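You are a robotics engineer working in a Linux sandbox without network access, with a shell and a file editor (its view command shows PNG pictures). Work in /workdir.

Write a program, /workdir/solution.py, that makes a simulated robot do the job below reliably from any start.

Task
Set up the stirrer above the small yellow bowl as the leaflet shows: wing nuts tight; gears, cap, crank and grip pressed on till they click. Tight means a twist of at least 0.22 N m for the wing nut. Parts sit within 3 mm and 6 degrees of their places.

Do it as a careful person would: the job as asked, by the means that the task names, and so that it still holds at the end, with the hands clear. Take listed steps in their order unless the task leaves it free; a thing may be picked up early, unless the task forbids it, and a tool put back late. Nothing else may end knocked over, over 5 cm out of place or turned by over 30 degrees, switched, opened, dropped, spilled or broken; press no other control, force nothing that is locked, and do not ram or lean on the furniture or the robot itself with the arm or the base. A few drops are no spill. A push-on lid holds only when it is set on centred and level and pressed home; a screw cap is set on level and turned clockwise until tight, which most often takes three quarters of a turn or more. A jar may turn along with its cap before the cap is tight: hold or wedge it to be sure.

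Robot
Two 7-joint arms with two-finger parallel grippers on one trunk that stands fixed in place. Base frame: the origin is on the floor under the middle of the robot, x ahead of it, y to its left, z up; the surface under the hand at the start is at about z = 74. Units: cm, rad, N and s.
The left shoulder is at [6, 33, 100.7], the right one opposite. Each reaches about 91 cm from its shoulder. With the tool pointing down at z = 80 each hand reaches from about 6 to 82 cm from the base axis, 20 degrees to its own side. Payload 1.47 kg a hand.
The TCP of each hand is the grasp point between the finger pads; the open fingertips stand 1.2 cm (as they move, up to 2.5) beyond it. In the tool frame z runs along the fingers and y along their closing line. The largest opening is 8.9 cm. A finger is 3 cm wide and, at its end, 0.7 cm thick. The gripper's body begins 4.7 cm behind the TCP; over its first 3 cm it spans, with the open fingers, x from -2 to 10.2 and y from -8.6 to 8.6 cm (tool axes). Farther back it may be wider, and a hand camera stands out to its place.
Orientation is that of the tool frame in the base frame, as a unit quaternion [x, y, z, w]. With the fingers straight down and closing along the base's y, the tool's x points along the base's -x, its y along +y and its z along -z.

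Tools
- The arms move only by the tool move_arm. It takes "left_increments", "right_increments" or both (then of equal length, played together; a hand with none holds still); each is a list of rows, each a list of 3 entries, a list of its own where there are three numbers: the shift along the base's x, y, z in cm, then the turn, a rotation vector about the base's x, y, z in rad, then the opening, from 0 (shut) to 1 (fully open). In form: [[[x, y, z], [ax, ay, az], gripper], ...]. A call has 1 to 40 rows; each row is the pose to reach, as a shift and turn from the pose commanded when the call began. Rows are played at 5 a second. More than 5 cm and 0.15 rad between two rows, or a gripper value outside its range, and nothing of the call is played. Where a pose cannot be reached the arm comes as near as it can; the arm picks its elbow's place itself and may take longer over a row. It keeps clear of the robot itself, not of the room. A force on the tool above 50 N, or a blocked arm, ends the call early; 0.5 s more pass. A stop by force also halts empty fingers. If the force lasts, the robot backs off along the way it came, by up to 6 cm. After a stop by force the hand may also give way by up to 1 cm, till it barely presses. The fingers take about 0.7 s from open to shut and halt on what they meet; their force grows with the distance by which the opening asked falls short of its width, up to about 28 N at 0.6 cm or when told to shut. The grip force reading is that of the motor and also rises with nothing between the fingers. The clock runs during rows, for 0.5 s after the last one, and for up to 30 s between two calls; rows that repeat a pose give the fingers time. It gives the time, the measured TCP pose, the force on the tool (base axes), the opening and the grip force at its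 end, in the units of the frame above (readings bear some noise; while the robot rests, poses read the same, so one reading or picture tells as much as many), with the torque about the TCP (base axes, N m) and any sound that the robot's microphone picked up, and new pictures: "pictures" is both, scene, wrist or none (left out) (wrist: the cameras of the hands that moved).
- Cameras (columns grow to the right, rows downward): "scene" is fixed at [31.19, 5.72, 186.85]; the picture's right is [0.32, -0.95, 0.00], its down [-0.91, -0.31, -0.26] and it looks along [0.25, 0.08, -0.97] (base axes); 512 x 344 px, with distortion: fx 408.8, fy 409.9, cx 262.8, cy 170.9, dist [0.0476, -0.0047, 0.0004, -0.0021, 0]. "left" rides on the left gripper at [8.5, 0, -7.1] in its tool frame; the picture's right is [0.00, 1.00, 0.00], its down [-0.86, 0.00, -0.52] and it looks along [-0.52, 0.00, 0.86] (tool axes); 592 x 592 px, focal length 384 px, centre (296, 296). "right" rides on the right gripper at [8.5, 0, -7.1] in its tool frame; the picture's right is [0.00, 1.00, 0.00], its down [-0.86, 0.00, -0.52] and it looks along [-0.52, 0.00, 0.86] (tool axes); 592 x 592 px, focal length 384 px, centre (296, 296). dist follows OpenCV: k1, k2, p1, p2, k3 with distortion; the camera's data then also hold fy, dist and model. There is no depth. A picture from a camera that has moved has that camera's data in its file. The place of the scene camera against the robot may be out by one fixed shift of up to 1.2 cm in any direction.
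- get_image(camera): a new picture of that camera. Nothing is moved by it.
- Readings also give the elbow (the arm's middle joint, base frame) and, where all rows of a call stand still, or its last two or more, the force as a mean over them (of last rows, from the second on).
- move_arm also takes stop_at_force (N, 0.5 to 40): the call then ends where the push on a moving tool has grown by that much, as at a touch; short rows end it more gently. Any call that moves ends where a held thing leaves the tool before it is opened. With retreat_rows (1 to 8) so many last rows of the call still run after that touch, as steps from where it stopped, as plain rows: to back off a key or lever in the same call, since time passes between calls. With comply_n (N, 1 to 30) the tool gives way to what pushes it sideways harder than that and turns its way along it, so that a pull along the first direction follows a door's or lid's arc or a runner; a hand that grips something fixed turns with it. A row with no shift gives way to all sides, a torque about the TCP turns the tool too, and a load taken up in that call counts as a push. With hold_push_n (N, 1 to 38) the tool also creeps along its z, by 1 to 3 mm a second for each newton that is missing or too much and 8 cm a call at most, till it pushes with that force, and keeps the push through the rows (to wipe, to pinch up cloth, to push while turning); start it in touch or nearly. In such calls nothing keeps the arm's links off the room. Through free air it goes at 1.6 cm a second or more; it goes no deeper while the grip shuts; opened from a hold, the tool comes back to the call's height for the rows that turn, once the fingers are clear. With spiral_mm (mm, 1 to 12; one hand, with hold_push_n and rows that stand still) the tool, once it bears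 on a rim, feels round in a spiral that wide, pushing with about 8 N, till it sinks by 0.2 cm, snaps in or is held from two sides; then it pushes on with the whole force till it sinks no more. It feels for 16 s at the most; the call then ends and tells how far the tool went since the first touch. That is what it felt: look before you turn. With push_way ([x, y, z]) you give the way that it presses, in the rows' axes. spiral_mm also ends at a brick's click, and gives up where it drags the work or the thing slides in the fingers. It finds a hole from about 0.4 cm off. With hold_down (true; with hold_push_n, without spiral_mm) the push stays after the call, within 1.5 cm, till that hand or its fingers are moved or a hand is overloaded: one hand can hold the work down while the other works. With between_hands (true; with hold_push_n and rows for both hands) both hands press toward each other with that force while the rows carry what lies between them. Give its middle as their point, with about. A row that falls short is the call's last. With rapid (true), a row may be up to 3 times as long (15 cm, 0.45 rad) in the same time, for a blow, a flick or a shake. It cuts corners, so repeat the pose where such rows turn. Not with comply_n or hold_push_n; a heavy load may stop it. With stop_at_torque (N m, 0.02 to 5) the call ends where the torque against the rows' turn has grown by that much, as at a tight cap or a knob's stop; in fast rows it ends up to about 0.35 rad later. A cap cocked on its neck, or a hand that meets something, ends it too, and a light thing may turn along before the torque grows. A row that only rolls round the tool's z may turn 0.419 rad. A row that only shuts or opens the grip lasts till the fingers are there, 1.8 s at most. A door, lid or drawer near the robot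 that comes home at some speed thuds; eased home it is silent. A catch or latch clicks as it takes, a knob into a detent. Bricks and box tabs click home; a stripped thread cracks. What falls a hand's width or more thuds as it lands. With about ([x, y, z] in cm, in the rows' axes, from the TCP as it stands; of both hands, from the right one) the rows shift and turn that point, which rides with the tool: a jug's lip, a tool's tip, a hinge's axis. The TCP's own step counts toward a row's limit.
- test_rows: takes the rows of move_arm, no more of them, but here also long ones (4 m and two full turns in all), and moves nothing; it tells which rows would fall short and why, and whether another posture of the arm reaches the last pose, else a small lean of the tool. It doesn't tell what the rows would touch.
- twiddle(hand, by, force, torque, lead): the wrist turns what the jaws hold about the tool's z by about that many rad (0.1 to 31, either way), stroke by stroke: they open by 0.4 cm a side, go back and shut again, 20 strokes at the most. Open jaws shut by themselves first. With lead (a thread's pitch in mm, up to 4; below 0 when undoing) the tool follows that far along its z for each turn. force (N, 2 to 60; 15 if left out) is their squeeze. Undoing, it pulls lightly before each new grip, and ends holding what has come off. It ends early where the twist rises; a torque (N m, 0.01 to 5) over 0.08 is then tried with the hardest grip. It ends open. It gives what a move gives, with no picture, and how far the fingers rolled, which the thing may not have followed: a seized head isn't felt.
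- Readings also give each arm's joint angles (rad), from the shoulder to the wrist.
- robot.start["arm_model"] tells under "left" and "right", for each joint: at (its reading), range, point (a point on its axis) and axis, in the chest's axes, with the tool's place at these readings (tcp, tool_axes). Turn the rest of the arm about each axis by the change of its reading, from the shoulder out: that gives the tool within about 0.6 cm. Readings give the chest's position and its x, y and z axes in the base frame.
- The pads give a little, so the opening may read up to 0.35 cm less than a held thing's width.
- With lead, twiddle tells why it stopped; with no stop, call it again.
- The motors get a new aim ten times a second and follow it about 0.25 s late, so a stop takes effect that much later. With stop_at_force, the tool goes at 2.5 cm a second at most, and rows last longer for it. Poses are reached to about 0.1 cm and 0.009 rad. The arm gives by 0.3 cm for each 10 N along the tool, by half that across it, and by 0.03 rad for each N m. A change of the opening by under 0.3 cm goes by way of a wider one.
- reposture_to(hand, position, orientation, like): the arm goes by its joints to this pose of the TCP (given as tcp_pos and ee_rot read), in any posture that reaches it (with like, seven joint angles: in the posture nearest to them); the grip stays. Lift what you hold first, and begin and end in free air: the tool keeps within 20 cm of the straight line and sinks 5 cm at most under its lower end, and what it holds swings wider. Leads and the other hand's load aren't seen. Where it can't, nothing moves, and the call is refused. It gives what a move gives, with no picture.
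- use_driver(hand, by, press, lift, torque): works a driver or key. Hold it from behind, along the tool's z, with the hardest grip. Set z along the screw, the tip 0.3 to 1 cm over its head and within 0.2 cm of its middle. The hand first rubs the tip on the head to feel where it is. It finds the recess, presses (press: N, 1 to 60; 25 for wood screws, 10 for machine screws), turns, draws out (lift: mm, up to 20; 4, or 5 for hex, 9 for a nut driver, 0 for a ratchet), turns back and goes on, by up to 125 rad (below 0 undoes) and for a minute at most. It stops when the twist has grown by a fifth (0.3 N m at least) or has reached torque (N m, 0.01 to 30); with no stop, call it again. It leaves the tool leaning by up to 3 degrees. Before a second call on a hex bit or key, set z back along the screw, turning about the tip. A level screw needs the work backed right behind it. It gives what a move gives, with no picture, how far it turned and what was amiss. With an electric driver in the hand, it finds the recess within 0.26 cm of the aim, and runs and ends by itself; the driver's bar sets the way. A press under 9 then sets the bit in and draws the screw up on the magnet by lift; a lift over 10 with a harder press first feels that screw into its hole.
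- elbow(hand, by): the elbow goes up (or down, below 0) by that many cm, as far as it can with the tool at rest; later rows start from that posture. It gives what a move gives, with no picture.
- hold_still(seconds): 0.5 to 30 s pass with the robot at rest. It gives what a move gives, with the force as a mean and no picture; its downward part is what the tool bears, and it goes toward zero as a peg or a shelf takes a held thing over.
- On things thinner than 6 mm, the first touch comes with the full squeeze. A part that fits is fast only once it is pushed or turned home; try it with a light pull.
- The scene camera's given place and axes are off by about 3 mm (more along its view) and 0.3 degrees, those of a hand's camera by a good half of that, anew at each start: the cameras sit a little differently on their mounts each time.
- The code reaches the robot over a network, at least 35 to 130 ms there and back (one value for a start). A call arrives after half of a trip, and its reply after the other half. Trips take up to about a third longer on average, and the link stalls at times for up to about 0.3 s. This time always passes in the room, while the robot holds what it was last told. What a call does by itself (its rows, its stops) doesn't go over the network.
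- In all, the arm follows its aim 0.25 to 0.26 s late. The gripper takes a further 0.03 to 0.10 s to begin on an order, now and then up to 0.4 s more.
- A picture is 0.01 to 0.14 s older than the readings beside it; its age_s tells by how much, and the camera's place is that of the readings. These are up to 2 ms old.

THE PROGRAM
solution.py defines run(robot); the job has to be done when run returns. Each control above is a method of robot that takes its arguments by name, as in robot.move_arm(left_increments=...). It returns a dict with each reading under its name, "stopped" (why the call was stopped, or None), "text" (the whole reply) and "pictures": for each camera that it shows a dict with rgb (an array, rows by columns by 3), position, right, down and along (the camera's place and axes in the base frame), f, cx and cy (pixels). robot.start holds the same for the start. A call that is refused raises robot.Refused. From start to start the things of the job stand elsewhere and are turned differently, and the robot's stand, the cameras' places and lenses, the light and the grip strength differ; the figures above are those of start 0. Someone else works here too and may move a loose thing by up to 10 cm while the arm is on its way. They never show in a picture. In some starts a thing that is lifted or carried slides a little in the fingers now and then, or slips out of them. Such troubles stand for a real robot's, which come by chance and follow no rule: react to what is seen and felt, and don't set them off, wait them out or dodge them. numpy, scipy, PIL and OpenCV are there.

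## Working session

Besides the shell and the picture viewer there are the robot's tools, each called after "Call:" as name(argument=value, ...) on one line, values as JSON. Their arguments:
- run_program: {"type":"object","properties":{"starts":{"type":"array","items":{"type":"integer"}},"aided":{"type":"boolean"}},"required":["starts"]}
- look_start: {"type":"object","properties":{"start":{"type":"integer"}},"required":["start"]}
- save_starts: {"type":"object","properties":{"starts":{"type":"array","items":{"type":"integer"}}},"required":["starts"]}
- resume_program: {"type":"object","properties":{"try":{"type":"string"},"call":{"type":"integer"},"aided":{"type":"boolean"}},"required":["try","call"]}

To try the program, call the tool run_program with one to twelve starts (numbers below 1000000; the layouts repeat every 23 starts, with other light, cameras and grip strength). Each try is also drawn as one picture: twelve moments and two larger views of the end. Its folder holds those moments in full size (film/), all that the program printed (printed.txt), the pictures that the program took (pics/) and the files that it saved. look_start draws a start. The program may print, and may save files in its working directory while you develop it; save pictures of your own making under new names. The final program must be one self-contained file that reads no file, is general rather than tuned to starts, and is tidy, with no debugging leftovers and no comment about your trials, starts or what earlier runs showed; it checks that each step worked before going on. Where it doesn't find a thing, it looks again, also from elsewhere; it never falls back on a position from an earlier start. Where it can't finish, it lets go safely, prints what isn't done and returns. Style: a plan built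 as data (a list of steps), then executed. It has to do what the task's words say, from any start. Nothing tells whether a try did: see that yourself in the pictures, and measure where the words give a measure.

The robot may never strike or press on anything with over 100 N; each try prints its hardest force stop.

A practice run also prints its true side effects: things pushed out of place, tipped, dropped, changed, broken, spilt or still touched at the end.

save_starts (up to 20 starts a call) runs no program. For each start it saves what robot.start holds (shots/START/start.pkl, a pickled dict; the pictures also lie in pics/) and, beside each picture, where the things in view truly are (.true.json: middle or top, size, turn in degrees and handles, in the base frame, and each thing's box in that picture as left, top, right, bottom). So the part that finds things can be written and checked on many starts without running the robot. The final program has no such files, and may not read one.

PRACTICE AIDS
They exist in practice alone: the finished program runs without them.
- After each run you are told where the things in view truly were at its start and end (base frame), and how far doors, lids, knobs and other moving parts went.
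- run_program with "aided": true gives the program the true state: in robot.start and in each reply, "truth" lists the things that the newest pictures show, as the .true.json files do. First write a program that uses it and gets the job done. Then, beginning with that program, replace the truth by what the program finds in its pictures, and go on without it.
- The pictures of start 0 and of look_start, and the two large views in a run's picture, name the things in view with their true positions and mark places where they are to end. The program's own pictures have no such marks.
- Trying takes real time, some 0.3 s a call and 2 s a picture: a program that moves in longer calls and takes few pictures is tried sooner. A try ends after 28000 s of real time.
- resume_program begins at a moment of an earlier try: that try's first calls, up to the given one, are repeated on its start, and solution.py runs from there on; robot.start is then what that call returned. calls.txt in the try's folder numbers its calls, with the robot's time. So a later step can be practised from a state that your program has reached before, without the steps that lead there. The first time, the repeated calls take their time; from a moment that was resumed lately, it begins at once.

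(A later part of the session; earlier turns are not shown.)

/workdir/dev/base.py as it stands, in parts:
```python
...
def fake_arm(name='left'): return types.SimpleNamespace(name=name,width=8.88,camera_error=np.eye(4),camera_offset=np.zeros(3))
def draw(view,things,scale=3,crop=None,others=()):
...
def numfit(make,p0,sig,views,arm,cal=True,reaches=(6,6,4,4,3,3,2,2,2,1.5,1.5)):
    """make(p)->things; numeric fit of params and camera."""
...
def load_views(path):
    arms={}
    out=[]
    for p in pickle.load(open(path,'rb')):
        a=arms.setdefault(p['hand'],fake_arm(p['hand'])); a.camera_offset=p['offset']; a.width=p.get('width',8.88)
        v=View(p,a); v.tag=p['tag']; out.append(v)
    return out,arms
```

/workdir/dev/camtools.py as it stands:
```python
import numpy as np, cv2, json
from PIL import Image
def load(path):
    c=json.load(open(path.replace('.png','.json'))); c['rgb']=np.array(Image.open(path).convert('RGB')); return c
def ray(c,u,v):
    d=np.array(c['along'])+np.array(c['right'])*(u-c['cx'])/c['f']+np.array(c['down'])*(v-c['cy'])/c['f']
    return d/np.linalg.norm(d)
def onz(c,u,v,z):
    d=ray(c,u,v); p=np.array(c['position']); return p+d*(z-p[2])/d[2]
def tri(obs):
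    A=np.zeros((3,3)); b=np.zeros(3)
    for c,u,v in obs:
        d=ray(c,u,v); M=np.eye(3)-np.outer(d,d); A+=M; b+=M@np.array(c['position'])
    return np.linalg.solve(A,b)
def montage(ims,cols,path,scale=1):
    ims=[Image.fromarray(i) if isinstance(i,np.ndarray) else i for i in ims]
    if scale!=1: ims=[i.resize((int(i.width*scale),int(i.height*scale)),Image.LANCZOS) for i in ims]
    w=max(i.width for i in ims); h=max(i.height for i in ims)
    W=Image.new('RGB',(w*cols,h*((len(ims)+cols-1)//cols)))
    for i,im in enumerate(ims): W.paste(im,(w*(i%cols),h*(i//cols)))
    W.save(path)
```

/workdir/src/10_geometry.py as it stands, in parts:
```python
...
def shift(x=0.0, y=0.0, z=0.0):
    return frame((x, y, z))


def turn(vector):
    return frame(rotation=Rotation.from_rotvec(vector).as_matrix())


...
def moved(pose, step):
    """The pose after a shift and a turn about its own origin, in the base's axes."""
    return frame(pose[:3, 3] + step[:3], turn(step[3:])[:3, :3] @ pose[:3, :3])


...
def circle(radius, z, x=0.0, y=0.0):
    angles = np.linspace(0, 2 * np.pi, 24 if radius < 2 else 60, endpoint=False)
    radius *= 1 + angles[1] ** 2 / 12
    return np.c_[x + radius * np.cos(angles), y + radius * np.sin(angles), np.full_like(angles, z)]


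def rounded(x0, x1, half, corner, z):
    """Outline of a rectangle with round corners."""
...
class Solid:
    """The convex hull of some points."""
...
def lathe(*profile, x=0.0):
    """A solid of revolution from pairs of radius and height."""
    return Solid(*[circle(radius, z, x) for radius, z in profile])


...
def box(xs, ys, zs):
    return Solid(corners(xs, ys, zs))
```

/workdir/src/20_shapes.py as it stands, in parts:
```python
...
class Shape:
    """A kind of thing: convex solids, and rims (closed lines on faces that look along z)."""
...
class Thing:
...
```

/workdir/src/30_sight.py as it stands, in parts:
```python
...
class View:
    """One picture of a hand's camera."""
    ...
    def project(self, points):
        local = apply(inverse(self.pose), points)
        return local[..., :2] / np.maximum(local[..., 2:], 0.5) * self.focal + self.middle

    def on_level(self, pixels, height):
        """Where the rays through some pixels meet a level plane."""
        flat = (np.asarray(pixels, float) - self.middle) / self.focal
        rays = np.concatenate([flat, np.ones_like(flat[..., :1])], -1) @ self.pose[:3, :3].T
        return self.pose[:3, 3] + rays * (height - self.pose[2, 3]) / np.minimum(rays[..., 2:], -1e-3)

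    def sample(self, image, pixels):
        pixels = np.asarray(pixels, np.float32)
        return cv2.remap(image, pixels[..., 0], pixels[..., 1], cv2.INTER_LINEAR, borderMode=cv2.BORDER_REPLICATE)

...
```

Call:
run_program(starts=[3,4,5,7,9,10,11,12,13,14,17,21], aided=true)

```text
start 3: the program ran to its end; ended at 38 s after 28 calls; force stops 0; side effects: none; picture: runs/009_start3/film.png
truly, at the start (base frame, cm): stirrer base middle [50.0, 20.0, 81.7], turned -90.0 degrees; small folding bowl middle [41.2, 58.4, 78.1], turned -134.0 degrees; stirrer bridge middle [31.1, 24.2, 74.6], turned -87.0 degrees; red beater middle [51.6, 41.0, 75.7], turned -1.0 degrees; long pillar middle [63.5, -14.6, 78.1], turned 56.0 degrees; rim clamp middle [46.9, -27.9, 74.5], turned 123.0 degrees; short spacer middle [62.8, 24.1, 75.1], turned 120.0 degrees; white beater middle [62.6, 50.9, 75.7], turned 16.0 degrees; long pillar middle [45.2, -18.1, 78.1], turned -128.0 degrees; rim clamp middle [64.7, -2.0, 74.5], turned 82.0 degrees; short spacer middle [36.5, -21.9, 75.1], turned 87.0 degrees; wing nut middle [49.0, -12.4, 75.1], turned 43.0 degrees; wing nut middle [43.2, -4.2, 75.1], turned -53.0 degrees; beater gear middle [32.2, -4.9, 75.0], turned -141.0 degrees; beater gear middle [35.0, -14.6, 75.0], turned 42.0 degrees; spindle cap middle [38.2, -30.2, 74.7], turned 51.0 degrees
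truly, at the end (base frame, cm): stirrer base middle [50.0, 20.0, 81.7], turned -90.0 degrees; small folding bowl middle [41.2, 58.4, 78.1], turned -134.0 degrees; stirrer bridge middle [31.1, 24.2, 74.6], turned -87.0 degrees; red beater middle [51.6, 41.0, 75.7], turned -1.0 degrees; long pillar middle [63.5, -14.6, 78.1], turned 56.0 degrees; rim clamp middle [46.9, -27.9, 74.5], turned 123.0 degrees; white beater middle [62.6, 50.9, 75.7], turned 16.0 degrees; long pillar middle [45.2, -18.1, 78.1], turned -128.0 degrees; rim clamp middle [64.7, -2.0, 74.5], turned 82.0 degrees; short spacer middle [36.5, -21.9, 75.1], turned 87.0 degrees; wing nut middle [49.0, -12.4, 75.1], turned 43.0 degrees; wing nut middle [43.2, -4.2, 75.1], turned -53.0 degrees; beater gear middle [32.2, -4.9, 75.0], turned -141.0 degrees; beater gear middle [35.0, -14.6, 75.0], turned 42.0 degrees; crank grip middle [49.5, -6.7, 75.4], turned -3.0 degrees
8483 50

start 4: the program ran to its end; ended at 42 s after 28 calls; force stops 0; side effects: none; picture: runs/009_start4/film.png
truly, at the start (base frame, cm): stirrer base middle [44.0, 10.5, 81.7], turned -90.0 degrees; small folding bowl middle [35.1, 46.8, 78.1], turned 65.0 degrees; stirrer bridge middle [28.9, 15.9, 74.6], turned -97.0 degrees; red beater middle [63.2, 36.1, 75.8], turned -123.0 degrees; long pillar middle [34.7, -45.7, 78.1], turned 46.0 degrees; rim clamp middle [40.6, -18.9, 74.5], turned -126.0 degrees; short spacer middle [56.8, 7.9, 75.1], turned 133.0 degrees; white beater middle [63.2, 25.2, 75.7], turned -38.0 degrees; long pillar middle [36.0, -30.2, 78.1], turned 77.0 degrees; rim clamp middle [52.6, -39.1, 74.5], turned -51.0 degrees; short spacer middle [46.5, -11.4, 75.1], turned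 82.0 degrees; wing nut middle [57.0, -21.6, 75.1], turned 21.0 degrees; beater gear middle [31.3, -14.0, 75.0], turned 100.0 degrees; beater gear middle [31.2, -23.0, 75.0], turned 170.0 degrees; spindle cap middle [67.0, -19.2, 74.7], turned -141.0 degrees; stirrer crank middle [41.8, -27.6, 75.6], turned 138.0 degrees
truly, at the end (base frame, cm): stirrer base middle [44.0, 10.5, 81.7], turned -90.0 degrees; small folding bowl middle [35.1, 46.8, 78.1], turned 65.0 degrees; stirrer bridge middle [28.9, 15.9, 74.6], turned -97.0 degrees; red beater middle [63.2, 36.1, 75.8], turned -123.0 degrees; long pillar middle [34.7, -45.7, 78.1], turned 46.0 degrees; rim clamp middle [40.6, -18.9, 74.5], turned -126.0 degrees; short spacer middle [56.8, 7.9, 75.1], turned 133.0 degrees; white beater middle [63.2, 25.2, 75.7], turned -38.0 degrees; long pillar middle [36.0, -30.2, 78.1], turned 77.0 degrees; rim clamp middle [52.6, -39.1, 74.5], turned -51.0 degrees; short spacer middle [46.5, -11.4, 75.1], turned 82.0 degrees; wing nut middle [28.0, -5.1, 75.1], turned 1.0 degrees; wing nut middle [57.0, -21.6, 75.1], turned 21.0 degrees; beater gear middle [31.3, -14.0, 75.0], turned 100.0 degrees; beater gear middle [31.2, -23.0, 75.0], turned 170.0 degrees; spindle cap middle [67.0, -19.2, 74.7], turned -141.0 degrees
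8428 61

start 5: the program ran to its end; ended at 44 s after 28 calls; force stops 0; side effects: none; picture: runs/009_start5/film.png
truly, at the start (base frame, cm): stirrer base middle [52.2, 30.6, 81.7], turned -91.0 degrees; small folding bowl middle [36.8, 69.2, 78.1], turned 177.0 degrees; stirrer bridge middle [35.6, 34.5, 74.6], turned -76.0 degrees; red beater middle [64.9, 48.1, 75.7], turned -27.0 degrees; long pillar middle [66.3, 29.6, 78.1], turned -131.0 degrees; rim clamp middle [48.0, -11.7, 74.5], turned 67.0 degrees; short spacer middle [67.9, -10.4, 75.1], turned -4.0 degrees; white beater middle [57.3, 72.5, 75.7], turned -84.0 degrees; long pillar middle [64.8, 18.8, 78.1], turned -128.0 degrees; rim clamp middle [30.7, -15.7, 74.5], turned -41.0 degrees; short spacer middle [48.5, -2.2, 75.1], turned -150.0 degrees; wing nut middle [36.3, -23.2, 75.1], turned 8.0 degrees; wing nut middle [74.1, -4.8, 75.1], turned -34.0 degrees; beater gear middle [39.4, 4.8, 75.0], turned -143.0 degrees; beater gear middle [65.0, 8.4, 75.0], turned 39.0 degrees; spindle cap middle [34.6, 11.8, 74.7], turned 24.0 degrees
truly, at the end (base frame, cm): stirrer base middle [52.2, 30.6, 81.7], turned -91.0 degrees; small folding bowl middle [36.8, 69.2, 78.1], turned 177.0 degrees; stirrer bridge middle [35.6, 34.5, 74.6], turned -76.0 degrees; red beater middle [64.9, 48.1, 75.7], turned -27.0 degrees; long pillar middle [66.3, 29.6, 78.1], turned -131.0 degrees; rim clamp middle [48.0, -11.7, 74.5], turned 67.0 degrees; short spacer middle [67.9, -10.4, 75.1], turned -4.0 degrees; white beater middle [57.3, 72.5, 75.7], turned -84.0 degrees; long pillar middle [64.8, 18.8, 78.1], turned -128.0 degrees; rim clamp middle [30.7, -15.7, 74.5], turned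 -41.0 degrees; short spacer middle [48.5, -2.2, 75.1], turned -150.0 degrees; wing nut middle [36.3, -23.2, 75.1], turned 8.0 degrees; wing nut middle [74.1, -4.8, 75.1], turned -34.0 degrees; beater gear middle [39.4, 4.8, 75.0], turned -143.0 degrees; beater gear middle [65.0, 8.4, 75.0], turned 39.0 degrees; spindle cap middle [34.6, 11.8, 74.7], turned 24.0 degrees
8432 59

start 7: the program ran to its end; ended at 37 s after 28 calls; force stops 0; side effects: none; picture: runs/009_start7/film.png
truly, at the start (base frame, cm): stirrer base middle [49.5, 15.7, 81.7], turned -87.0 degrees; small folding bowl middle [39.9, 48.5, 78.1], turned -1.0 degrees; stirrer bridge middle [33.2, 14.3, 74.6], turned -103.0 degrees; red beater middle [59.8, 58.6, 75.7], turned -59.0 degrees; long pillar middle [64.1, 12.1, 78.1], turned 70.0 degrees; rim clamp middle [62.4, 28.3, 74.5], turned -28.0 degrees; short spacer middle [65.5, -13.9, 75.1], turned -37.0 degrees; white beater middle [64.0, 44.4, 75.7], turned 33.0 degrees; long pillar middle [62.1, 0.4, 78.1], turned 85.0 degrees; rim clamp middle [33.3, -33.6, 74.5], turned 168.0 degrees; short spacer middle [44.1, -5.3, 75.1], turned 130.0 degrees; wing nut middle [64.7, -4.0, 75.1], turned 1.0 degrees; wing nut middle [44.4, -15.1, 75.1], turned -63.0 degrees; beater gear middle [41.1, -24.0, 75.0], turned 18.0 degrees; beater gear middle [31.9, -19.0, 75.0], turned -4.0 degrees; spindle cap middle [36.0, -12.6, 74.7], turned 120.0 degrees
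truly, at the end (base frame, cm): stirrer base middle [49.5, 15.7, 81.7], turned -87.0 degrees; small folding bowl middle [39.9, 48.5, 78.1], turned -1.0 degrees; stirrer bridge middle [33.2, 14.3, 74.6], turned -103.0 degrees; red beater middle [59.8, 58.6, 75.7], turned -59.0 degrees; long pillar middle [64.1, 12.1, 78.1], turned 70.0 degrees; rim clamp middle [62.4, 28.3, 74.5], turned -28.0 degrees; short spacer middle [65.5, -13.9, 75.1], turned -37.0 degrees; white beater middle [64.0, 44.4, 75.7], turned 33.0 degrees; long pillar middle [62.1, 0.4, 78.1], turned 85.0 degrees; rim clamp middle [33.3, -33.6, 74.5], turned 168.0 degrees; short spacer middle [44.1, -5.3, 75.1], turned 130.0 degrees; wing nut middle [64.7, -4.0, 75.1], turned 1.0 degrees; wing nut middle [44.4, -15.1, 75.1], turned -63.0 degrees; beater gear middle [41.1, -24.0, 75.0], turned 18.0 degrees; beater gear middle [31.9, -19.0, 75.0], turned -4.0 degrees; spindle cap middle [36.0, -12.6, 74.7], turned 120.0 degrees
8455 51

start 9: the program ran to its end; ended at 35 s after 28 calls; force stops 0; side effects: none; picture: runs/009_start9/film.png
truly, at the start (base frame, cm): stirrer base middle [57.8, 15.7, 81.7], turned 97.0 degrees; small folding bowl middle [45.5, 51.6, 78.1], turned 44.0 degrees; stirrer bridge middle [74.8, 18.1, 74.6], turned -89.0 degrees; red beater middle [82.9, 47.7, 75.7], turned -161.0 degrees; long pillar middle [49.9, -28.0, 78.1], turned -145.0 degrees; rim clamp middle [55.5, -7.5, 74.5], turned -179.0 degrees; short spacer middle [46.2, -14.1, 75.1], turned -32.0 degrees; white beater middle [67.1, 55.5, 75.8], turned 70.0 degrees; long pillar middle [61.4, -16.5, 78.1], turned 93.0 degrees; rim clamp middle [44.2, 11.3, 74.5], turned 98.0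 degrees; short spacer middle [43.5, 4.1, 75.1], turned 54.0 degrees; wing nut middle [49.9, -34.6, 75.1], turned 135.0 degrees; wing nut middle [48.3, -5.6, 75.1], turned -170.0 degrees; beater gear middle [74.1, -15.0, 75.0], turned -23.0 degrees; beater gear middle [40.3, -16.7, 75.0], turned -180.0 degrees; spindle cap middle [39.5, -6.5, 74.7], turned 150.0 degrees
truly, at the end (base frame, cm): stirrer base middle [57.8, 15.7, 81.7], turned 97.0 degrees; small folding bowl middle [45.5, 51.6, 78.1], turned 44.0 degrees; stirrer bridge middle [74.8, 18.1, 74.6], turned -89.0 degrees; red beater middle [82.9, 47.7, 75.7], turned -161.0 degrees; long pillar middle [49.9, -28.0, 78.1], turned -145.0 degrees; rim clamp middle [55.5, -7.5, 74.5], turned -179.0 degrees; short spacer middle [46.2, -14.1, 75.1], turned -32.0 degrees; white beater middle [67.1, 55.5, 75.8], turned 70.0 degrees; long pillar middle [61.4, -16.5, 78.1], turned 93.0 degrees; rim clamp middle [44.2, 11.3, 74.5], turned 98.0 degrees; short spacer middle [43.5, 4.1, 75.1], turned 54.0 degrees; wing nut middle [49.9, -34.6, 75.1], turned 135.0 degrees; wing nut middle [48.3, -5.6, 75.1], turned -170.0 degrees; beater gear middle [74.1, -15.0, 75.0], turned -23.0 degrees; beater gear middle [40.3, -16.7, 75.0], turned -180.0 degrees; spindle cap middle [39.5, -6.5, 74.7], turned 150.0 degrees
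8431 52

start 10: the program ran to its end; ended at 41 s after 28 calls; force stops 0; side effects: none; picture: runs/009_start10/film.png
truly, at the start (base frame, cm): stirrer base middle [50.3, 17.1, 81.7], turned -86.0 degrees; small folding bowl middle [41.3, 53.2, 78.1], turned 92.0 degrees; stirrer bridge middle [36.3, 17.9, 74.6], turned -89.0 degrees; red beater middle [30.0, 37.8, 75.7], turned -19.0 degrees; long pillar middle [30.7, -22.4, 78.1], turned -166.0 degrees; rim clamp middle [27.8, -4.9, 74.5], turned 78.0 degrees; short spacer middle [49.7, -14.7, 75.1], turned -85.0 degrees; white beater middle [64.0, 52.5, 75.7], turned -149.0 degrees; long pillar middle [74.3, -16.6, 78.1], turned -145.0 degrees; rim clamp middle [43.9, -2.2, 74.5], turned 155.0 degrees; short spacer middle [42.4, -28.1, 75.1], turned -36.0 degrees; wing nut middle [37.1, -31.9, 75.1], turned 151.0 degrees; wing nut middle [44.9, -9.2, 75.1], turned 147.0 degrees; beater gear middle [30.4, -13.9, 75.0], turned 131.0 degrees; beater gear middle [49.0, -32.8, 75.0], turned 84.0 degrees; spindle cap middle [50.5, -4.7, 74.7], turned -23.0 degrees
truly, at the end (base frame, cm): stirrer base middle [50.3, 17.1, 81.7], turned -86.0 degrees; small folding bowl middle [41.3, 53.2, 78.1], turned 92.0 degrees; stirrer bridge middle [36.3, 17.9, 74.6], turned -89.0 degrees; red beater middle [30.0, 37.8, 75.7], turned -19.0 degrees; long pillar middle [30.7, -22.4, 78.1], turned -166.0 degrees; rim clamp middle [27.8, -4.9, 74.5], turned 78.0 degrees; short spacer middle [49.7, -14.7, 75.1], turned -85.0 degrees; white beater middle [64.0, 52.5, 75.7], turned -149.0 degrees; long pillar middle [74.3, -16.6, 78.1], turned -145.0 degrees; rim clamp middle [43.9, -2.2, 74.5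], turned 155.0 degrees; short spacer middle [42.4, -28.1, 75.1], turned -36.0 degrees; wing nut middle [37.1, -31.9, 75.1], turned 151.0 degrees; wing nut middle [44.9, -9.2, 75.1], turned 147.0 degrees; beater gear middle [30.4, -13.9, 75.0], turned 131.0 degrees; beater gear middle [49.0, -32.8, 75.0], turned 84.0 degrees; spindle cap middle [50.5, -4.7, 74.7], turned -23.0 degrees
8448 60

start 11: the program ran to its end; ended at 43 s after 28 calls; force stops 0; side effects: none; picture: runs/009_start11/film.png
truly, at the start (base frame, cm): stirrer base middle [50.0, 15.0, 81.7], turned -90.0 degrees; small folding bowl middle [39.4, 50.0, 78.1], turned 109.0 degrees; stirrer bridge middle [34.6, 16.5, 74.6], turned -90.0 degrees; red beater middle [65.5, 38.2, 75.8], turned -44.0 degrees; long pillar middle [45.4, -14.8, 78.1], turned 150.0 degrees; rim clamp middle [28.5, 3.1, 74.5], turned 88.0 degrees; short spacer middle [40.1, 12.6, 75.1], turned -5.0 degrees; white beater middle [67.0, 42.7, 75.6], turned 139.0 degrees; long pillar middle [43.5, -21.1, 78.1], turned 17.0 degrees; rim clamp middle [45.6, -37.9, 74.5], turned -168.0 degrees; short spacer middle [64.8, -3.5, 75.1], turned 169.0 degrees; wing nut middle [33.6, -23.7, 75.1], turned 179.0 degrees; wing nut middle [45.8, -4.9, 75.1], turned -83.0 degrees; beater gear middle [35.7, -8.2, 75.0], turned -18.0 degrees; beater gear middle [45.5, -30.2, 75.0], turned -124.0 degrees; spindle cap middle [65.6, -22.7, 74.7], turned 3.0 degrees
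truly, at the end (base frame, cm): stirrer base middle [50.0, 15.0, 81.7], turned -90.0 degrees; small folding bowl middle [39.4, 50.0, 78.1], turned 109.0 degrees; stirrer bridge middle [34.6, 16.5, 74.6], turned -90.0 degrees; red beater middle [65.5, 38.2, 75.8], turned -44.0 degrees; long pillar middle [45.4, -14.8, 78.1], turned 150.0 degrees; rim clamp middle [28.5, 3.1, 74.5], turned 88.0 degrees; short spacer middle [40.1, 12.6, 75.1], turned -5.0 degrees; white beater middle [67.0, 42.7, 75.6], turned 139.0 degrees; long pillar middle [43.5, -21.1, 78.1], turned 17.0 degrees; rim clamp middle [45.6, -37.9, 74.5], turned -168.0 degrees; short spacer middle [64.8, -3.5, 75.1], turned 169.0 degrees; wing nut middle [33.6, -23.7, 75.1], turned 179.0 degrees; wing nut middle [45.8, -4.9, 75.1], turned -83.0 degrees; beater gear middle [35.7, -8.2, 75.0], turned -18.0 degrees; beater gear middle [45.5, -30.2, 75.0], turned -124.0 degrees; spindle cap middle [65.6, -22.7, 74.7], turned 3.0 degrees
8453 58

start 12: the program ran to its end; ended at 37 s after 28 calls; force stops 0; side effects: none; picture: runs/009_start12/film.png
truly, at the start (base frame, cm): stirrer base middle [55.0, 15.0, 81.7], turned -90.0 degrees; small folding bowl middle [41.6, 52.0, 78.1], turned -32.0 degrees; stirrer bridge middle [39.0, 15.0, 74.6], turned -90.0 degrees; red beater middle [48.7, 32.1, 76.3], turned 22.0 degrees; long pillar middle [77.0, -26.4, 78.1], turned -27.0 degrees; rim clamp middle [67.5, 21.4, 74.5], turned 43.0 degrees; short spacer middle [38.6, -3.0, 75.1], turned 108.0 degrees; white beater middle [72.4, 50.8, 75.7], turned -55.0 degrees; long pillar middle [47.7, -3.2, 78.1], turned 98.0 degrees; rim clamp middle [75.1, -18.8, 74.5], turned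 -100.0 degrees; short spacer middle [53.1, -20.4, 75.1], turned -82.0 degrees; wing nut middle [34.4, -36.4, 75.1], turned 13.0 degrees; wing nut middle [49.0, -9.5, 75.1], turned 152.0 degrees; beater gear middle [56.4, -31.7, 75.0], turned 151.0 degrees; beater gear middle [41.7, -22.6, 75.0], turned -76.0 degrees; spindle cap middle [73.7, -11.4, 74.7], turned 5.0 degrees
truly, at the end (base frame, cm): stirrer base middle [55.0, 15.0, 81.7], turned -90.0 degrees; small folding bowl middle [41.6, 52.0, 78.1], turned -32.0 degrees; stirrer bridge middle [39.0, 15.0, 74.6], turned -90.0 degrees; red beater middle [48.7, 32.1, 76.3], turned 22.0 degrees; long pillar middle [77.0, -26.4, 78.1], turned -27.0 degrees; rim clamp middle [67.5, 21.4, 74.5], turned 43.0 degrees; short spacer middle [38.6, -3.0, 75.1], turned 108.0 degrees; white beater middle [72.4, 50.8, 75.7], turned -55.0 degrees; long pillar middle [47.7, -3.2, 78.1], turned 98.0 degrees; rim clamp middle [75.1, -18.8, 74.5], turned -100.0 degrees; short spacer middle [53.1, -20.4, 75.1], turned -82.0 degrees; wing nut middle [34.4, -36.4, 75.1], turned 13.0 degrees; wing nut middle [49.0, -9.5, 75.1], turned 152.0 degrees; beater gear middle [56.4, -31.7, 75.0], turned 151.0 degrees; beater gear middle [41.7, -22.6, 75.0], turned -76.0 degrees; stirrer crank middle [67.6, -9.1, 75.6], turned -40.0 degrees
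8485 49

start 13: the program ran to its end; ended at 37 s after 28 calls; force stops 0; side effects: none; picture: runs/009_start13/film.png
truly, at the start (base frame, cm): stirrer base middle [52.9, 30.4, 81.7], turned -93.0 degrees; small folding bowl middle [40.7, 62.4, 78.1], turned 72.0 degrees; stirrer bridge middle [36.7, 31.4, 74.6], turned -89.0 degrees; red beater middle [65.0, 49.9, 75.7], turned -21.0 degrees; long pillar middle [30.1, -6.2, 78.1], turned -176.0 degrees; rim clamp middle [44.4, -20.5, 74.5], turned 66.0 degrees; short spacer middle [64.8, -4.5, 75.1], turned 173.0 degrees; white beater middle [67.3, 36.8, 75.7], turned 139.0 degrees; long pillar middle [42.5, 0.4, 78.1], turned -140.0 degrees; rim clamp middle [46.7, -10.0, 74.5], turned 11.0 degrees; short spacer middle [33.6, -13.0, 75.1], turned -90.0 degrees; wing nut middle [38.9, -4.9, 75.1], turned -31.0 degrees; wing nut middle [71.0, -13.0, 75.1], turned -159.0 degrees; beater gear middle [50.4, 6.7, 75.0], turned -134.0 degrees; beater gear middle [54.6, -22.0, 75.0], turned -156.0 degrees; spindle cap middle [51.5, 12.8, 74.7], turned 166.0 degrees
truly, at the end (base frame, cm): stirrer base middle [52.9, 30.4, 81.7], turned -93.0 degrees; small folding bowl middle [40.7, 62.4, 78.1], turned 72.0 degrees; stirrer bridge middle [36.7, 31.4, 74.6], turned -89.0 degrees; red beater middle [65.0, 49.9, 75.7], turned -21.0 degrees; long pillar middle [30.1, -6.2, 78.1], turned -176.0 degrees; rim clamp middle [44.4, -20.5, 74.5], turned 66.0 degrees; short spacer middle [64.8, -4.5, 75.1], turned 173.0 degrees; white beater middle [67.3, 36.8, 75.7], turned 139.0 degrees; long pillar middle [42.5, 0.4, 78.1], turned -140.0 degrees; rim clamp middle [46.7, -10.0, 74.5],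 turned 11.0 degrees; short spacer middle [33.6, -13.0, 75.1], turned -90.0 degrees; wing nut middle [38.9, -4.9, 75.1], turned -31.0 degrees; wing nut middle [71.0, -13.0, 75.1], turned -159.0 degrees; beater gear middle [50.4, 6.7, 75.0], turned -134.0 degrees; beater gear middle [54.6, -22.0, 75.0], turned -156.0 degrees; spindle cap middle [51.5, 12.8, 74.7], turned 166.0 degrees
8424 55

start 14: the program ran to its end; ended at 41 s after 28 calls; force stops 0; side effects: none; picture: runs/009_start14/film.png
truly, at the start (base frame, cm): stirrer base middle [50.0, 25.0, 81.7], turned -90.0 degrees; small folding bowl middle [43.0, 57.2, 78.1], turned 169.0 degrees; stirrer bridge middle [33.6, 26.5, 74.6], turned -91.0 degrees; red beater middle [65.7, 26.5, 75.7], turned -8.0 degrees; long pillar middle [62.1, 15.3, 78.1], turned 89.0 degrees; rim clamp middle [26.5, 19.1, 74.5], turned 83.0 degrees; short spacer middle [60.4, 21.0, 75.1], turned 174.0 degrees; white beater middle [66.1, 42.3, 75.7], turned -173.0 degrees; long pillar middle [39.5, 18.1, 78.1], turned -12.0 degrees; rim clamp middle [37.2, 6.0, 74.5], turned 165.0 degrees; short spacer middle [32.9, -18.4, 75.1], turned -134.0 degrees; wing nut middle [45.2, 3.0, 75.1], turned 80.0 degrees; wing nut middle [69.1, -6.9, 75.1], turned -158.0 degrees; beater gear middle [69.2, 4.4, 75.0], turned 161.0 degrees; beater gear middle [53.6, -23.7, 75.0], turned -66.0 degrees; spindle cap middle [44.1, -12.0, 74.7], turned 142.0 degrees
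truly, at the end (base frame, cm): stirrer base middle [50.0, 25.0, 81.7], turned -90.0 degrees; small folding bowl middle [43.0, 57.2, 78.1], turned 169.0 degrees; stirrer bridge middle [33.6, 26.5, 74.6], turned -91.0 degrees; red beater middle [65.7, 26.5, 75.7], turned -8.0 degrees; long pillar middle [62.1, 15.3, 78.1], turned 89.0 degrees; rim clamp middle [26.5, 19.1, 74.5], turned 83.0 degrees; short spacer middle [60.4, 21.0, 75.1], turned 174.0 degrees; white beater middle [66.1, 42.3, 75.7], turned -173.0 degrees; long pillar middle [39.5, 18.1, 78.1], turned -12.0 degrees; rim clamp middle [37.2, 6.0, 74.5], turned 165.0 degrees; short spacer middle [32.9, -18.4, 75.1], turned -134.0 degrees; wing nut middle [45.2, 3.0, 75.1], turned 80.0 degrees; wing nut middle [69.1, -6.9, 75.1], turned -158.0 degrees; beater gear middle [69.2, 4.4, 75.0], turned 161.0 degrees; beater gear middle [53.6, -23.7, 75.0], turned -66.0 degrees; spindle cap middle [44.1, -12.0, 74.7], turned 142.0 degrees
8489 50

start 17: the program ran to its end; ended at 37 s after 28 calls; force stops 0; side effects: none; picture: runs/009_start17/film.png
truly, at the start (base frame, cm): stirrer base middle [54.7, 21.9, 81.7], turned 87.0 degrees; small folding bowl middle [45.8, 51.7, 78.1], turned -1.0 degrees; stirrer bridge middle [36.6, 23.5, 74.6], turned -92.0 degrees; red beater middle [69.5, 23.5, 75.8], turned -179.0 degrees; long pillar middle [70.1, 8.1, 78.1], turned 75.0 degrees; rim clamp middle [78.0, -11.0, 74.5], turned 138.0 degrees; short spacer middle [65.9, 13.1, 75.1], turned 169.0 degrees; white beater middle [63.9, 66.6, 75.6], turned 164.0 degrees; long pillar middle [71.5, -12.6, 75.0], turned -60.0 degrees; rim clamp middle [53.7, -22.7, 74.5], turned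 88.0 degrees; short spacer middle [34.8, -24.7, 75.1], turned -144.0 degrees; wing nut middle [34.0, -12.6, 75.1], turned -18.0 degrees; wing nut middle [58.7, -31.6, 75.1], turned -23.0 degrees; beater gear middle [41.5, -2.2, 75.0], turned -98.0 degrees; beater gear middle [43.9, -14.7, 75.0], turned -31.0 degrees; spindle cap middle [34.1, -3.9, 74.7], turned -178.0 degrees
truly, at the end (base frame, cm): stirrer base middle [54.7, 21.9, 81.7], turned 87.0 degrees; small folding bowl middle [45.8, 51.7, 78.1], turned -1.0 degrees; stirrer bridge middle [36.6, 23.5, 74.6], turned -92.0 degrees; red beater middle [69.5, 23.5, 75.8], turned -179.0 degrees; long pillar middle [70.1, 8.1, 78.1], turned 75.0 degrees; rim clamp middle [78.0, -11.0, 74.5], turned 138.0 degrees; short spacer middle [65.9, 13.1, 75.1], turned 169.0 degrees; white beater middle [63.9, 66.6, 75.6], turned 164.0 degrees; long pillar middle [71.5, -12.6, 75.0], turned -60.0 degrees; rim clamp middle [53.7, -22.7, 74.5], turned 88.0 degrees; short spacer middle [34.8, -24.7, 75.1], turned -144.0 degrees; wing nut middle [34.0, -12.6, 75.1], turned -18.0 degrees; wing nut middle [58.7, -31.6, 75.1], turned -23.0 degrees; beater gear middle [41.5, -2.2, 75.0], turned -98.0 degrees; beater gear middle [43.9, -14.7, 75.0], turned -31.0 degrees; spindle cap middle [34.1, -3.9, 74.7], turned -178.0 degrees
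8478 51

start 21: the program ran to its end; ended at 36 s after 28 calls; force stops 0; side effects: none; picture: runs/009_start21/film.png
truly, at the start (base frame, cm): stirrer base middle [50.0, 20.0, 81.7], turned -90.0 degrees; small folding bowl middle [41.7, 50.9, 78.1], turned 81.0 degrees; stirrer bridge middle [34.0, 20.0, 74.6], turned -90.0 degrees; red beater middle [60.6, 57.8, 75.7], turned 14.0 degrees; long pillar middle [45.7, -20.7, 78.1], turned 166.0 degrees; rim clamp middle [44.9, -5.7, 74.5], turned -93.0 degrees; short spacer middle [72.5, -12.0, 75.1], turned 47.0 degrees; white beater middle [35.9, 34.3, 76.3], turned 120.0 degrees; long pillar middle [49.1, -13.2, 78.1], turned -64.0 degrees; rim clamp middle [30.9, -20.3, 74.5], turned -157.0 degrees; short spacer middle [62.2, 13.2, 75.1], turned 136.0 degrees; wing nut middle [27.7, -5.9, 75.1], turned -85.0 degrees; wing nut middle [65.5, -2.4, 75.1], turned 165.0 degrees; beater gear middle [34.9, -6.8, 75.0], turned 22.0 degrees; beater gear middle [46.2, -27.8, 75.0], turned 39.0 degrees; spindle cap middle [51.0, -7.7, 74.7], turned -94.0 degrees
truly, at the end (base frame, cm): stirrer base middle [50.0, 20.0, 81.7], turned -90.0 degrees; small folding bowl middle [41.7, 50.9, 78.1], turned 81.0 degrees; stirrer bridge middle [34.0, 20.0, 74.6], turned -90.0 degrees; red beater middle [60.6, 57.8, 75.7], turned 14.0 degrees; long pillar middle [45.7, -20.7, 78.1], turned 166.0 degrees; rim clamp middle [44.9, -5.7, 74.5], turned -93.0 degrees; white beater middle [35.9, 34.3, 76.3], turned 120.0 degrees; long pillar middle [49.1, -13.2, 78.1], turned -64.0 degrees; rim clamp middle [30.9, -20.3, 74.5], turned -157.0 degrees; short spacer middle [62.2, 13.2, 75.1], turned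 136.0 degrees; wing nut middle [27.7, -5.9, 75.1], turned -85.0 degrees; wing nut middle [65.5, -2.4, 75.1], turned 165.0 degrees; beater gear middle [34.9, -6.8, 75.0], turned 22.0 degrees; beater gear middle [46.2, -27.8, 75.0], turned 39.0 degrees; spindle cap middle [51.0, -7.7, 74.7], turned -94.0 degrees; stirrer crank middle [48.0, -4.0, 75.0], turned 120.0 degrees
8459 53
```

```bash
cd /workdir; cat >> dev/base.py <<'E'
def ortho(view,z,x0,x1,y0,y1,s=8,grid=None):
    Xg,Yg=np.meshgrid(np.arange(x1,x0,-1/s),np.arange(y1,y0,-1/s),indexing='ij')
    im=view.sample(view.rgb,view.project(np.stack([Xg,Yg,np.full_like(Xg,z)],-1))).clip(0,255).astype(np.uint8)
    if grid:
        for x in range(int(np.ceil(x0/grid))*grid,int(x1)+1,grid):
            r=int((x1-x)*s); cv2.line(im,(0,r),(8,r),(0,255,0)); cv2.putText(im,str(x),(10,r+4),0,.4,(0,255,0))
        for y in range(int(np.ceil(y0/grid))*grid,int(y1)+1,grid):
            c=int((y1-y)*s); cv2.line(im,(c,0),(c,8),(0,255,0)); cv2.putText(im,str(y),(c-8,20),0,.4,(0,255,0))
    return im
def survey(i): return load_views(sorted(glob.glob(f'/workdir/runs/0??_start{i}/views.pkl'))[0])
E
python3 -c "
exec(open('dev/base.py').read())
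V,_=survey(1); V2,_=survey(10); V3,_=survey(21)
a=ortho(V[6],75.8,43,50,27,47,40,2); b=ortho(V2[5],75.8,25,35,28,48,40,2)
c=ortho(V3[10],75,43,53,-9,1,28,2); d=ortho(V3[9],75,43,53,-9,1,28,2)
montage([np.vstack([a,b]),np.vstack([c,d])],2,'pics/a.png')
import PIL.Image as I; I.open('pics/a.png').crop((0,0,1080,680)).save('pics/a.png')
"
```

```text
(no output)
```

View /workdir/pics/a.png

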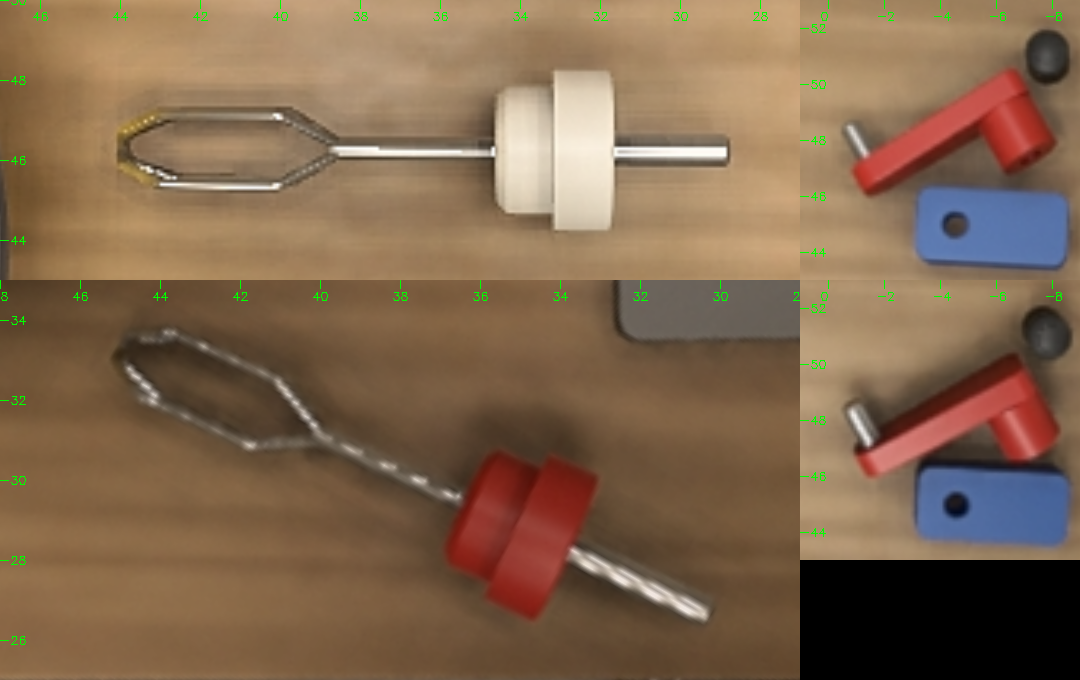

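```bash
cd /workdir; cat > dev/m2.py <<'E'
exec(open('/workdir/dev/base.py').read())
from camtools import tri
arm=fake_arm(); arm.camera_error=moved(np.eye(4),np.array([-0.036,-0.107,0.029,-0.084/57,0,-0.058/57]))
V=[View(pickle.load(open(f'runs/006_start8/{n}.pkl','rb')),arm) for n in ['over_r','crank_a','crank_b','gear_a','gear_b','clamp_a','clamp_b','grip_b']]
names='x y z yaw pitch hr hz az x0 w0 x1 w1 px pr pz'.split()
h=V[1].on_level([591-176-(875-768)/1.6,591-176-170/1.6],74.6); pin=V[1].on_level([591-176-(1066-768)/1.6,591-176-10/1.6],76.1)
yaw=np.arctan2(*(pin-h)[1::-1]); print(h,pin,yaw)
p0=[h[0],h[1],74.4,yaw,.375,1.1,2.0,2.8,-1.1,1.1,5.8,.7,5.0,.33,4.3]
def make(p):
    q=types.SimpleNamespace(**dict(zip(names,p)))
    arm_=Solid(*[rounded(q.x0,q.x0+.9,q.w0,.4,z) for z in(q.hz,q.az)],*[rounded(q.x1-.9,q.x1,q.w1,.4,z) for z in(q.hz,q.az)])
    return [Thing(Shape('c',[lathe((q.hr,0),(q.hr,q.hz)),arm_,lathe((q.pr,q.az),(q.pr,q.pz),x=q.px)]),shift(q.x,q.y,q.z)@turn(Z*q.yaw)@turn(Y*q.pitch))]
p,s=numfit(make,p0,[1]*4+[.05]+[.001]*10,V,arm,cal=False,reaches=(14,14,10,10,8,6,6,4))
p,s=numfit(make,p,[.3]*15,V,arm,cal=False,reaches=(4,4,4,3,3,2,2))
print(' '.join(f'{n}={a:.3f}' for n,a in zip(names,p)))
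T=make(p); ims=[draw(V[i],T,2,340,T) for i in(1,2,5)]
V,_=survey(3)
o=[ortho(V[i],z,44,66,30,58,12,4) for i,z in((3,86),(4,86),(6,86))]
V2,_=survey(1)
o+=[ortho(V2[i],z,52,74,-26,2,12,4) for i,z in((7,74.8),(10,74.8))]+[ortho(V2[3],74.2,72,100,25,53,12,4)]
montage(ims+o,3,'pics/a.png')
E
python3 dev/m2.py
```

```text
[ 37.628 -12.8    74.6  ] [ 41.528 -17.83   76.1  ] -0.911345103409665
rms 1.015638103703014 w 0.3092304980105238 cam [-0.036 -0.107  0.029 -0.084 -0.    -0.058]
rms 0.4997484249396929 w 0.2561353363909406 cam [-0.036 -0.107  0.029 -0.084 -0.    -0.058]
x=37.675 y=-12.757 z=74.423 yaw=-0.911 pitch=0.342 hr=1.086 hz=1.991 az=2.810 x0=-1.014 w0=0.976 x1=5.679 w1=0.684 px=5.190 pr=0.378 pz=4.046
```

View /workdir/pics/a.png

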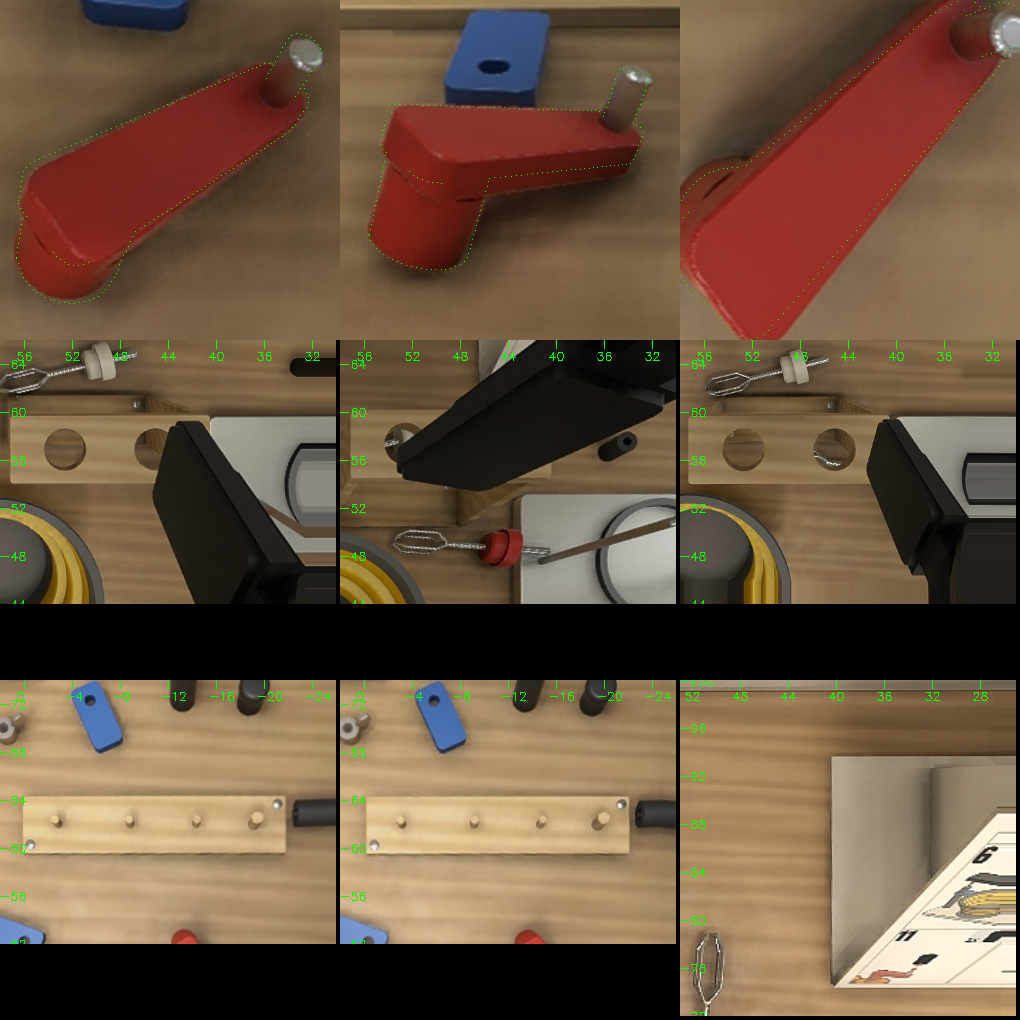

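```bash
cd /workdir; cat > dev/m3.py <<'E'
exec(open('/workdir/dev/base.py').read())
arm=fake_arm(); arm.camera_error=moved(np.eye(4),np.array([-0.036,-0.107,0.029,-0.084/57,0,-0.058/57]))
V=[View(pickle.load(open(f'runs/006_start8/{n}.pkl','rb')),arm) for n in ['over_r','crank_a','crank_b','gear_a','gear_b','clamp_a','clamp_b','grip_b']]
names='x y z yaw pitch roll hr hz az x0 w0 x1 w1 px pr pz'.split()
p0=[37.6,-12.8,74.4,-.9,.375,0.1,1.1,2.0,2.8,-1.1,1.1,5.8,.7,5.0,.33,4.3]
def make(p):
    q=types.SimpleNamespace(**dict(zip(names,p)))
    arm_=Solid(*[rounded(q.x0,q.x0+.9,q.w0,.4,z) for z in(q.hz,q.az)],*[rounded(q.x1-.9,q.x1,q.w1,.4,z) for z in(q.hz,q.az)])
    return [Thing(Shape('c',[lathe((q.hr,0),(q.hr,q.hz)),arm_,lathe((q.pr,q.az),(q.pr,q.pz),x=q.px)]),shift(q.x,q.y,q.z)@turn(Z*q.yaw)@turn(Y*q.pitch)@turn(X*q.roll))]
p,s=numfit(make,p0,[1]*4+[.05,.2]+[.001]*10,V,arm,cal=False,reaches=(14,14,10,10,8,6,6,4))
p,s=numfit(make,p,[.3]*16,V,arm,cal=False,reaches=(6,6,4,4,4,3,3,2,2))
print(' '.join(f'{n}={a:.3f}' for n,a in zip(names,p)))
T=make(p); ims=[draw(V[i],T,2,340,T) for i in(1,2,5)]
V,A=survey(3); V=V[:7]
names='x y yaw hl hw top th h hr wall foot fw'.split()
p0=[56.8,48.7,np.pi/2,8.3,2.8,12.3,1.2,3.8,1.72,1.0,.6,2.8]
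def make(p):
    q=types.SimpleNamespace(**dict(zip(names,p)))
    S=[box((-q.hl,q.hl),(-q.hw,q.hw),(q.top-q.th,q.top)),box((-q.hl,q.hl),(-q.fw,q.fw),(0,q.foot))]+[box((s*q.hl,s*(q.hl-q.wall)),(-q.hw,q.hw),(q.foot,q.top-q.th)) for s in(1,-1)]
    return [Thing(Shape('r',S,[circle(q.hr,q.top,s*q.h) for s in(1,-1)]),shift(q.x,q.y,74)@turn(Z*q.yaw))]
p,s=numfit(make,p0,[.4]*12,V,A['left'],cal=False,reaches=(10,10,8,8,6,6,4,4,4,3,3,2,2))
print(' '.join(f'{n}={a:.3f}' for n,a in zip(names,p)))
T=make(p); ims+=[draw(V[i],T,1,340,T) for i in(3,4,5)]
montage(ims,3,'pics/a.png',1.2)
E
python3 dev/m3.py
```

```text
rms 0.7636080742803312 w 0.5189944499596014 cam [-0.036 -0.107  0.029 -0.084  0.    -0.058]
rms 0.41211511901238485 w 0.46408803048929026 cam [-0.036 -0.107  0.029 -0.084  0.    -0.058]
x=37.817 y=-12.663 z=74.386 yaw=-0.856 pitch=0.358 roll=0.155 hr=1.095 hz=1.855 az=2.790 x0=-1.071 w0=1.018 x1=5.654 w1=0.738 px=5.025 pr=0.384 pz=4.196
rms 0.33545991271242237 w 0.5987916305138906 cam [-0. -0.  0.  0. -0.  0.]
x=57.048 y=49.012 yaw=1.572 hl=8.184 hw=2.782 top=12.498 th=0.025 h=3.708 hr=1.732 wall=0.851 foot=2.498 fw=2.662
```

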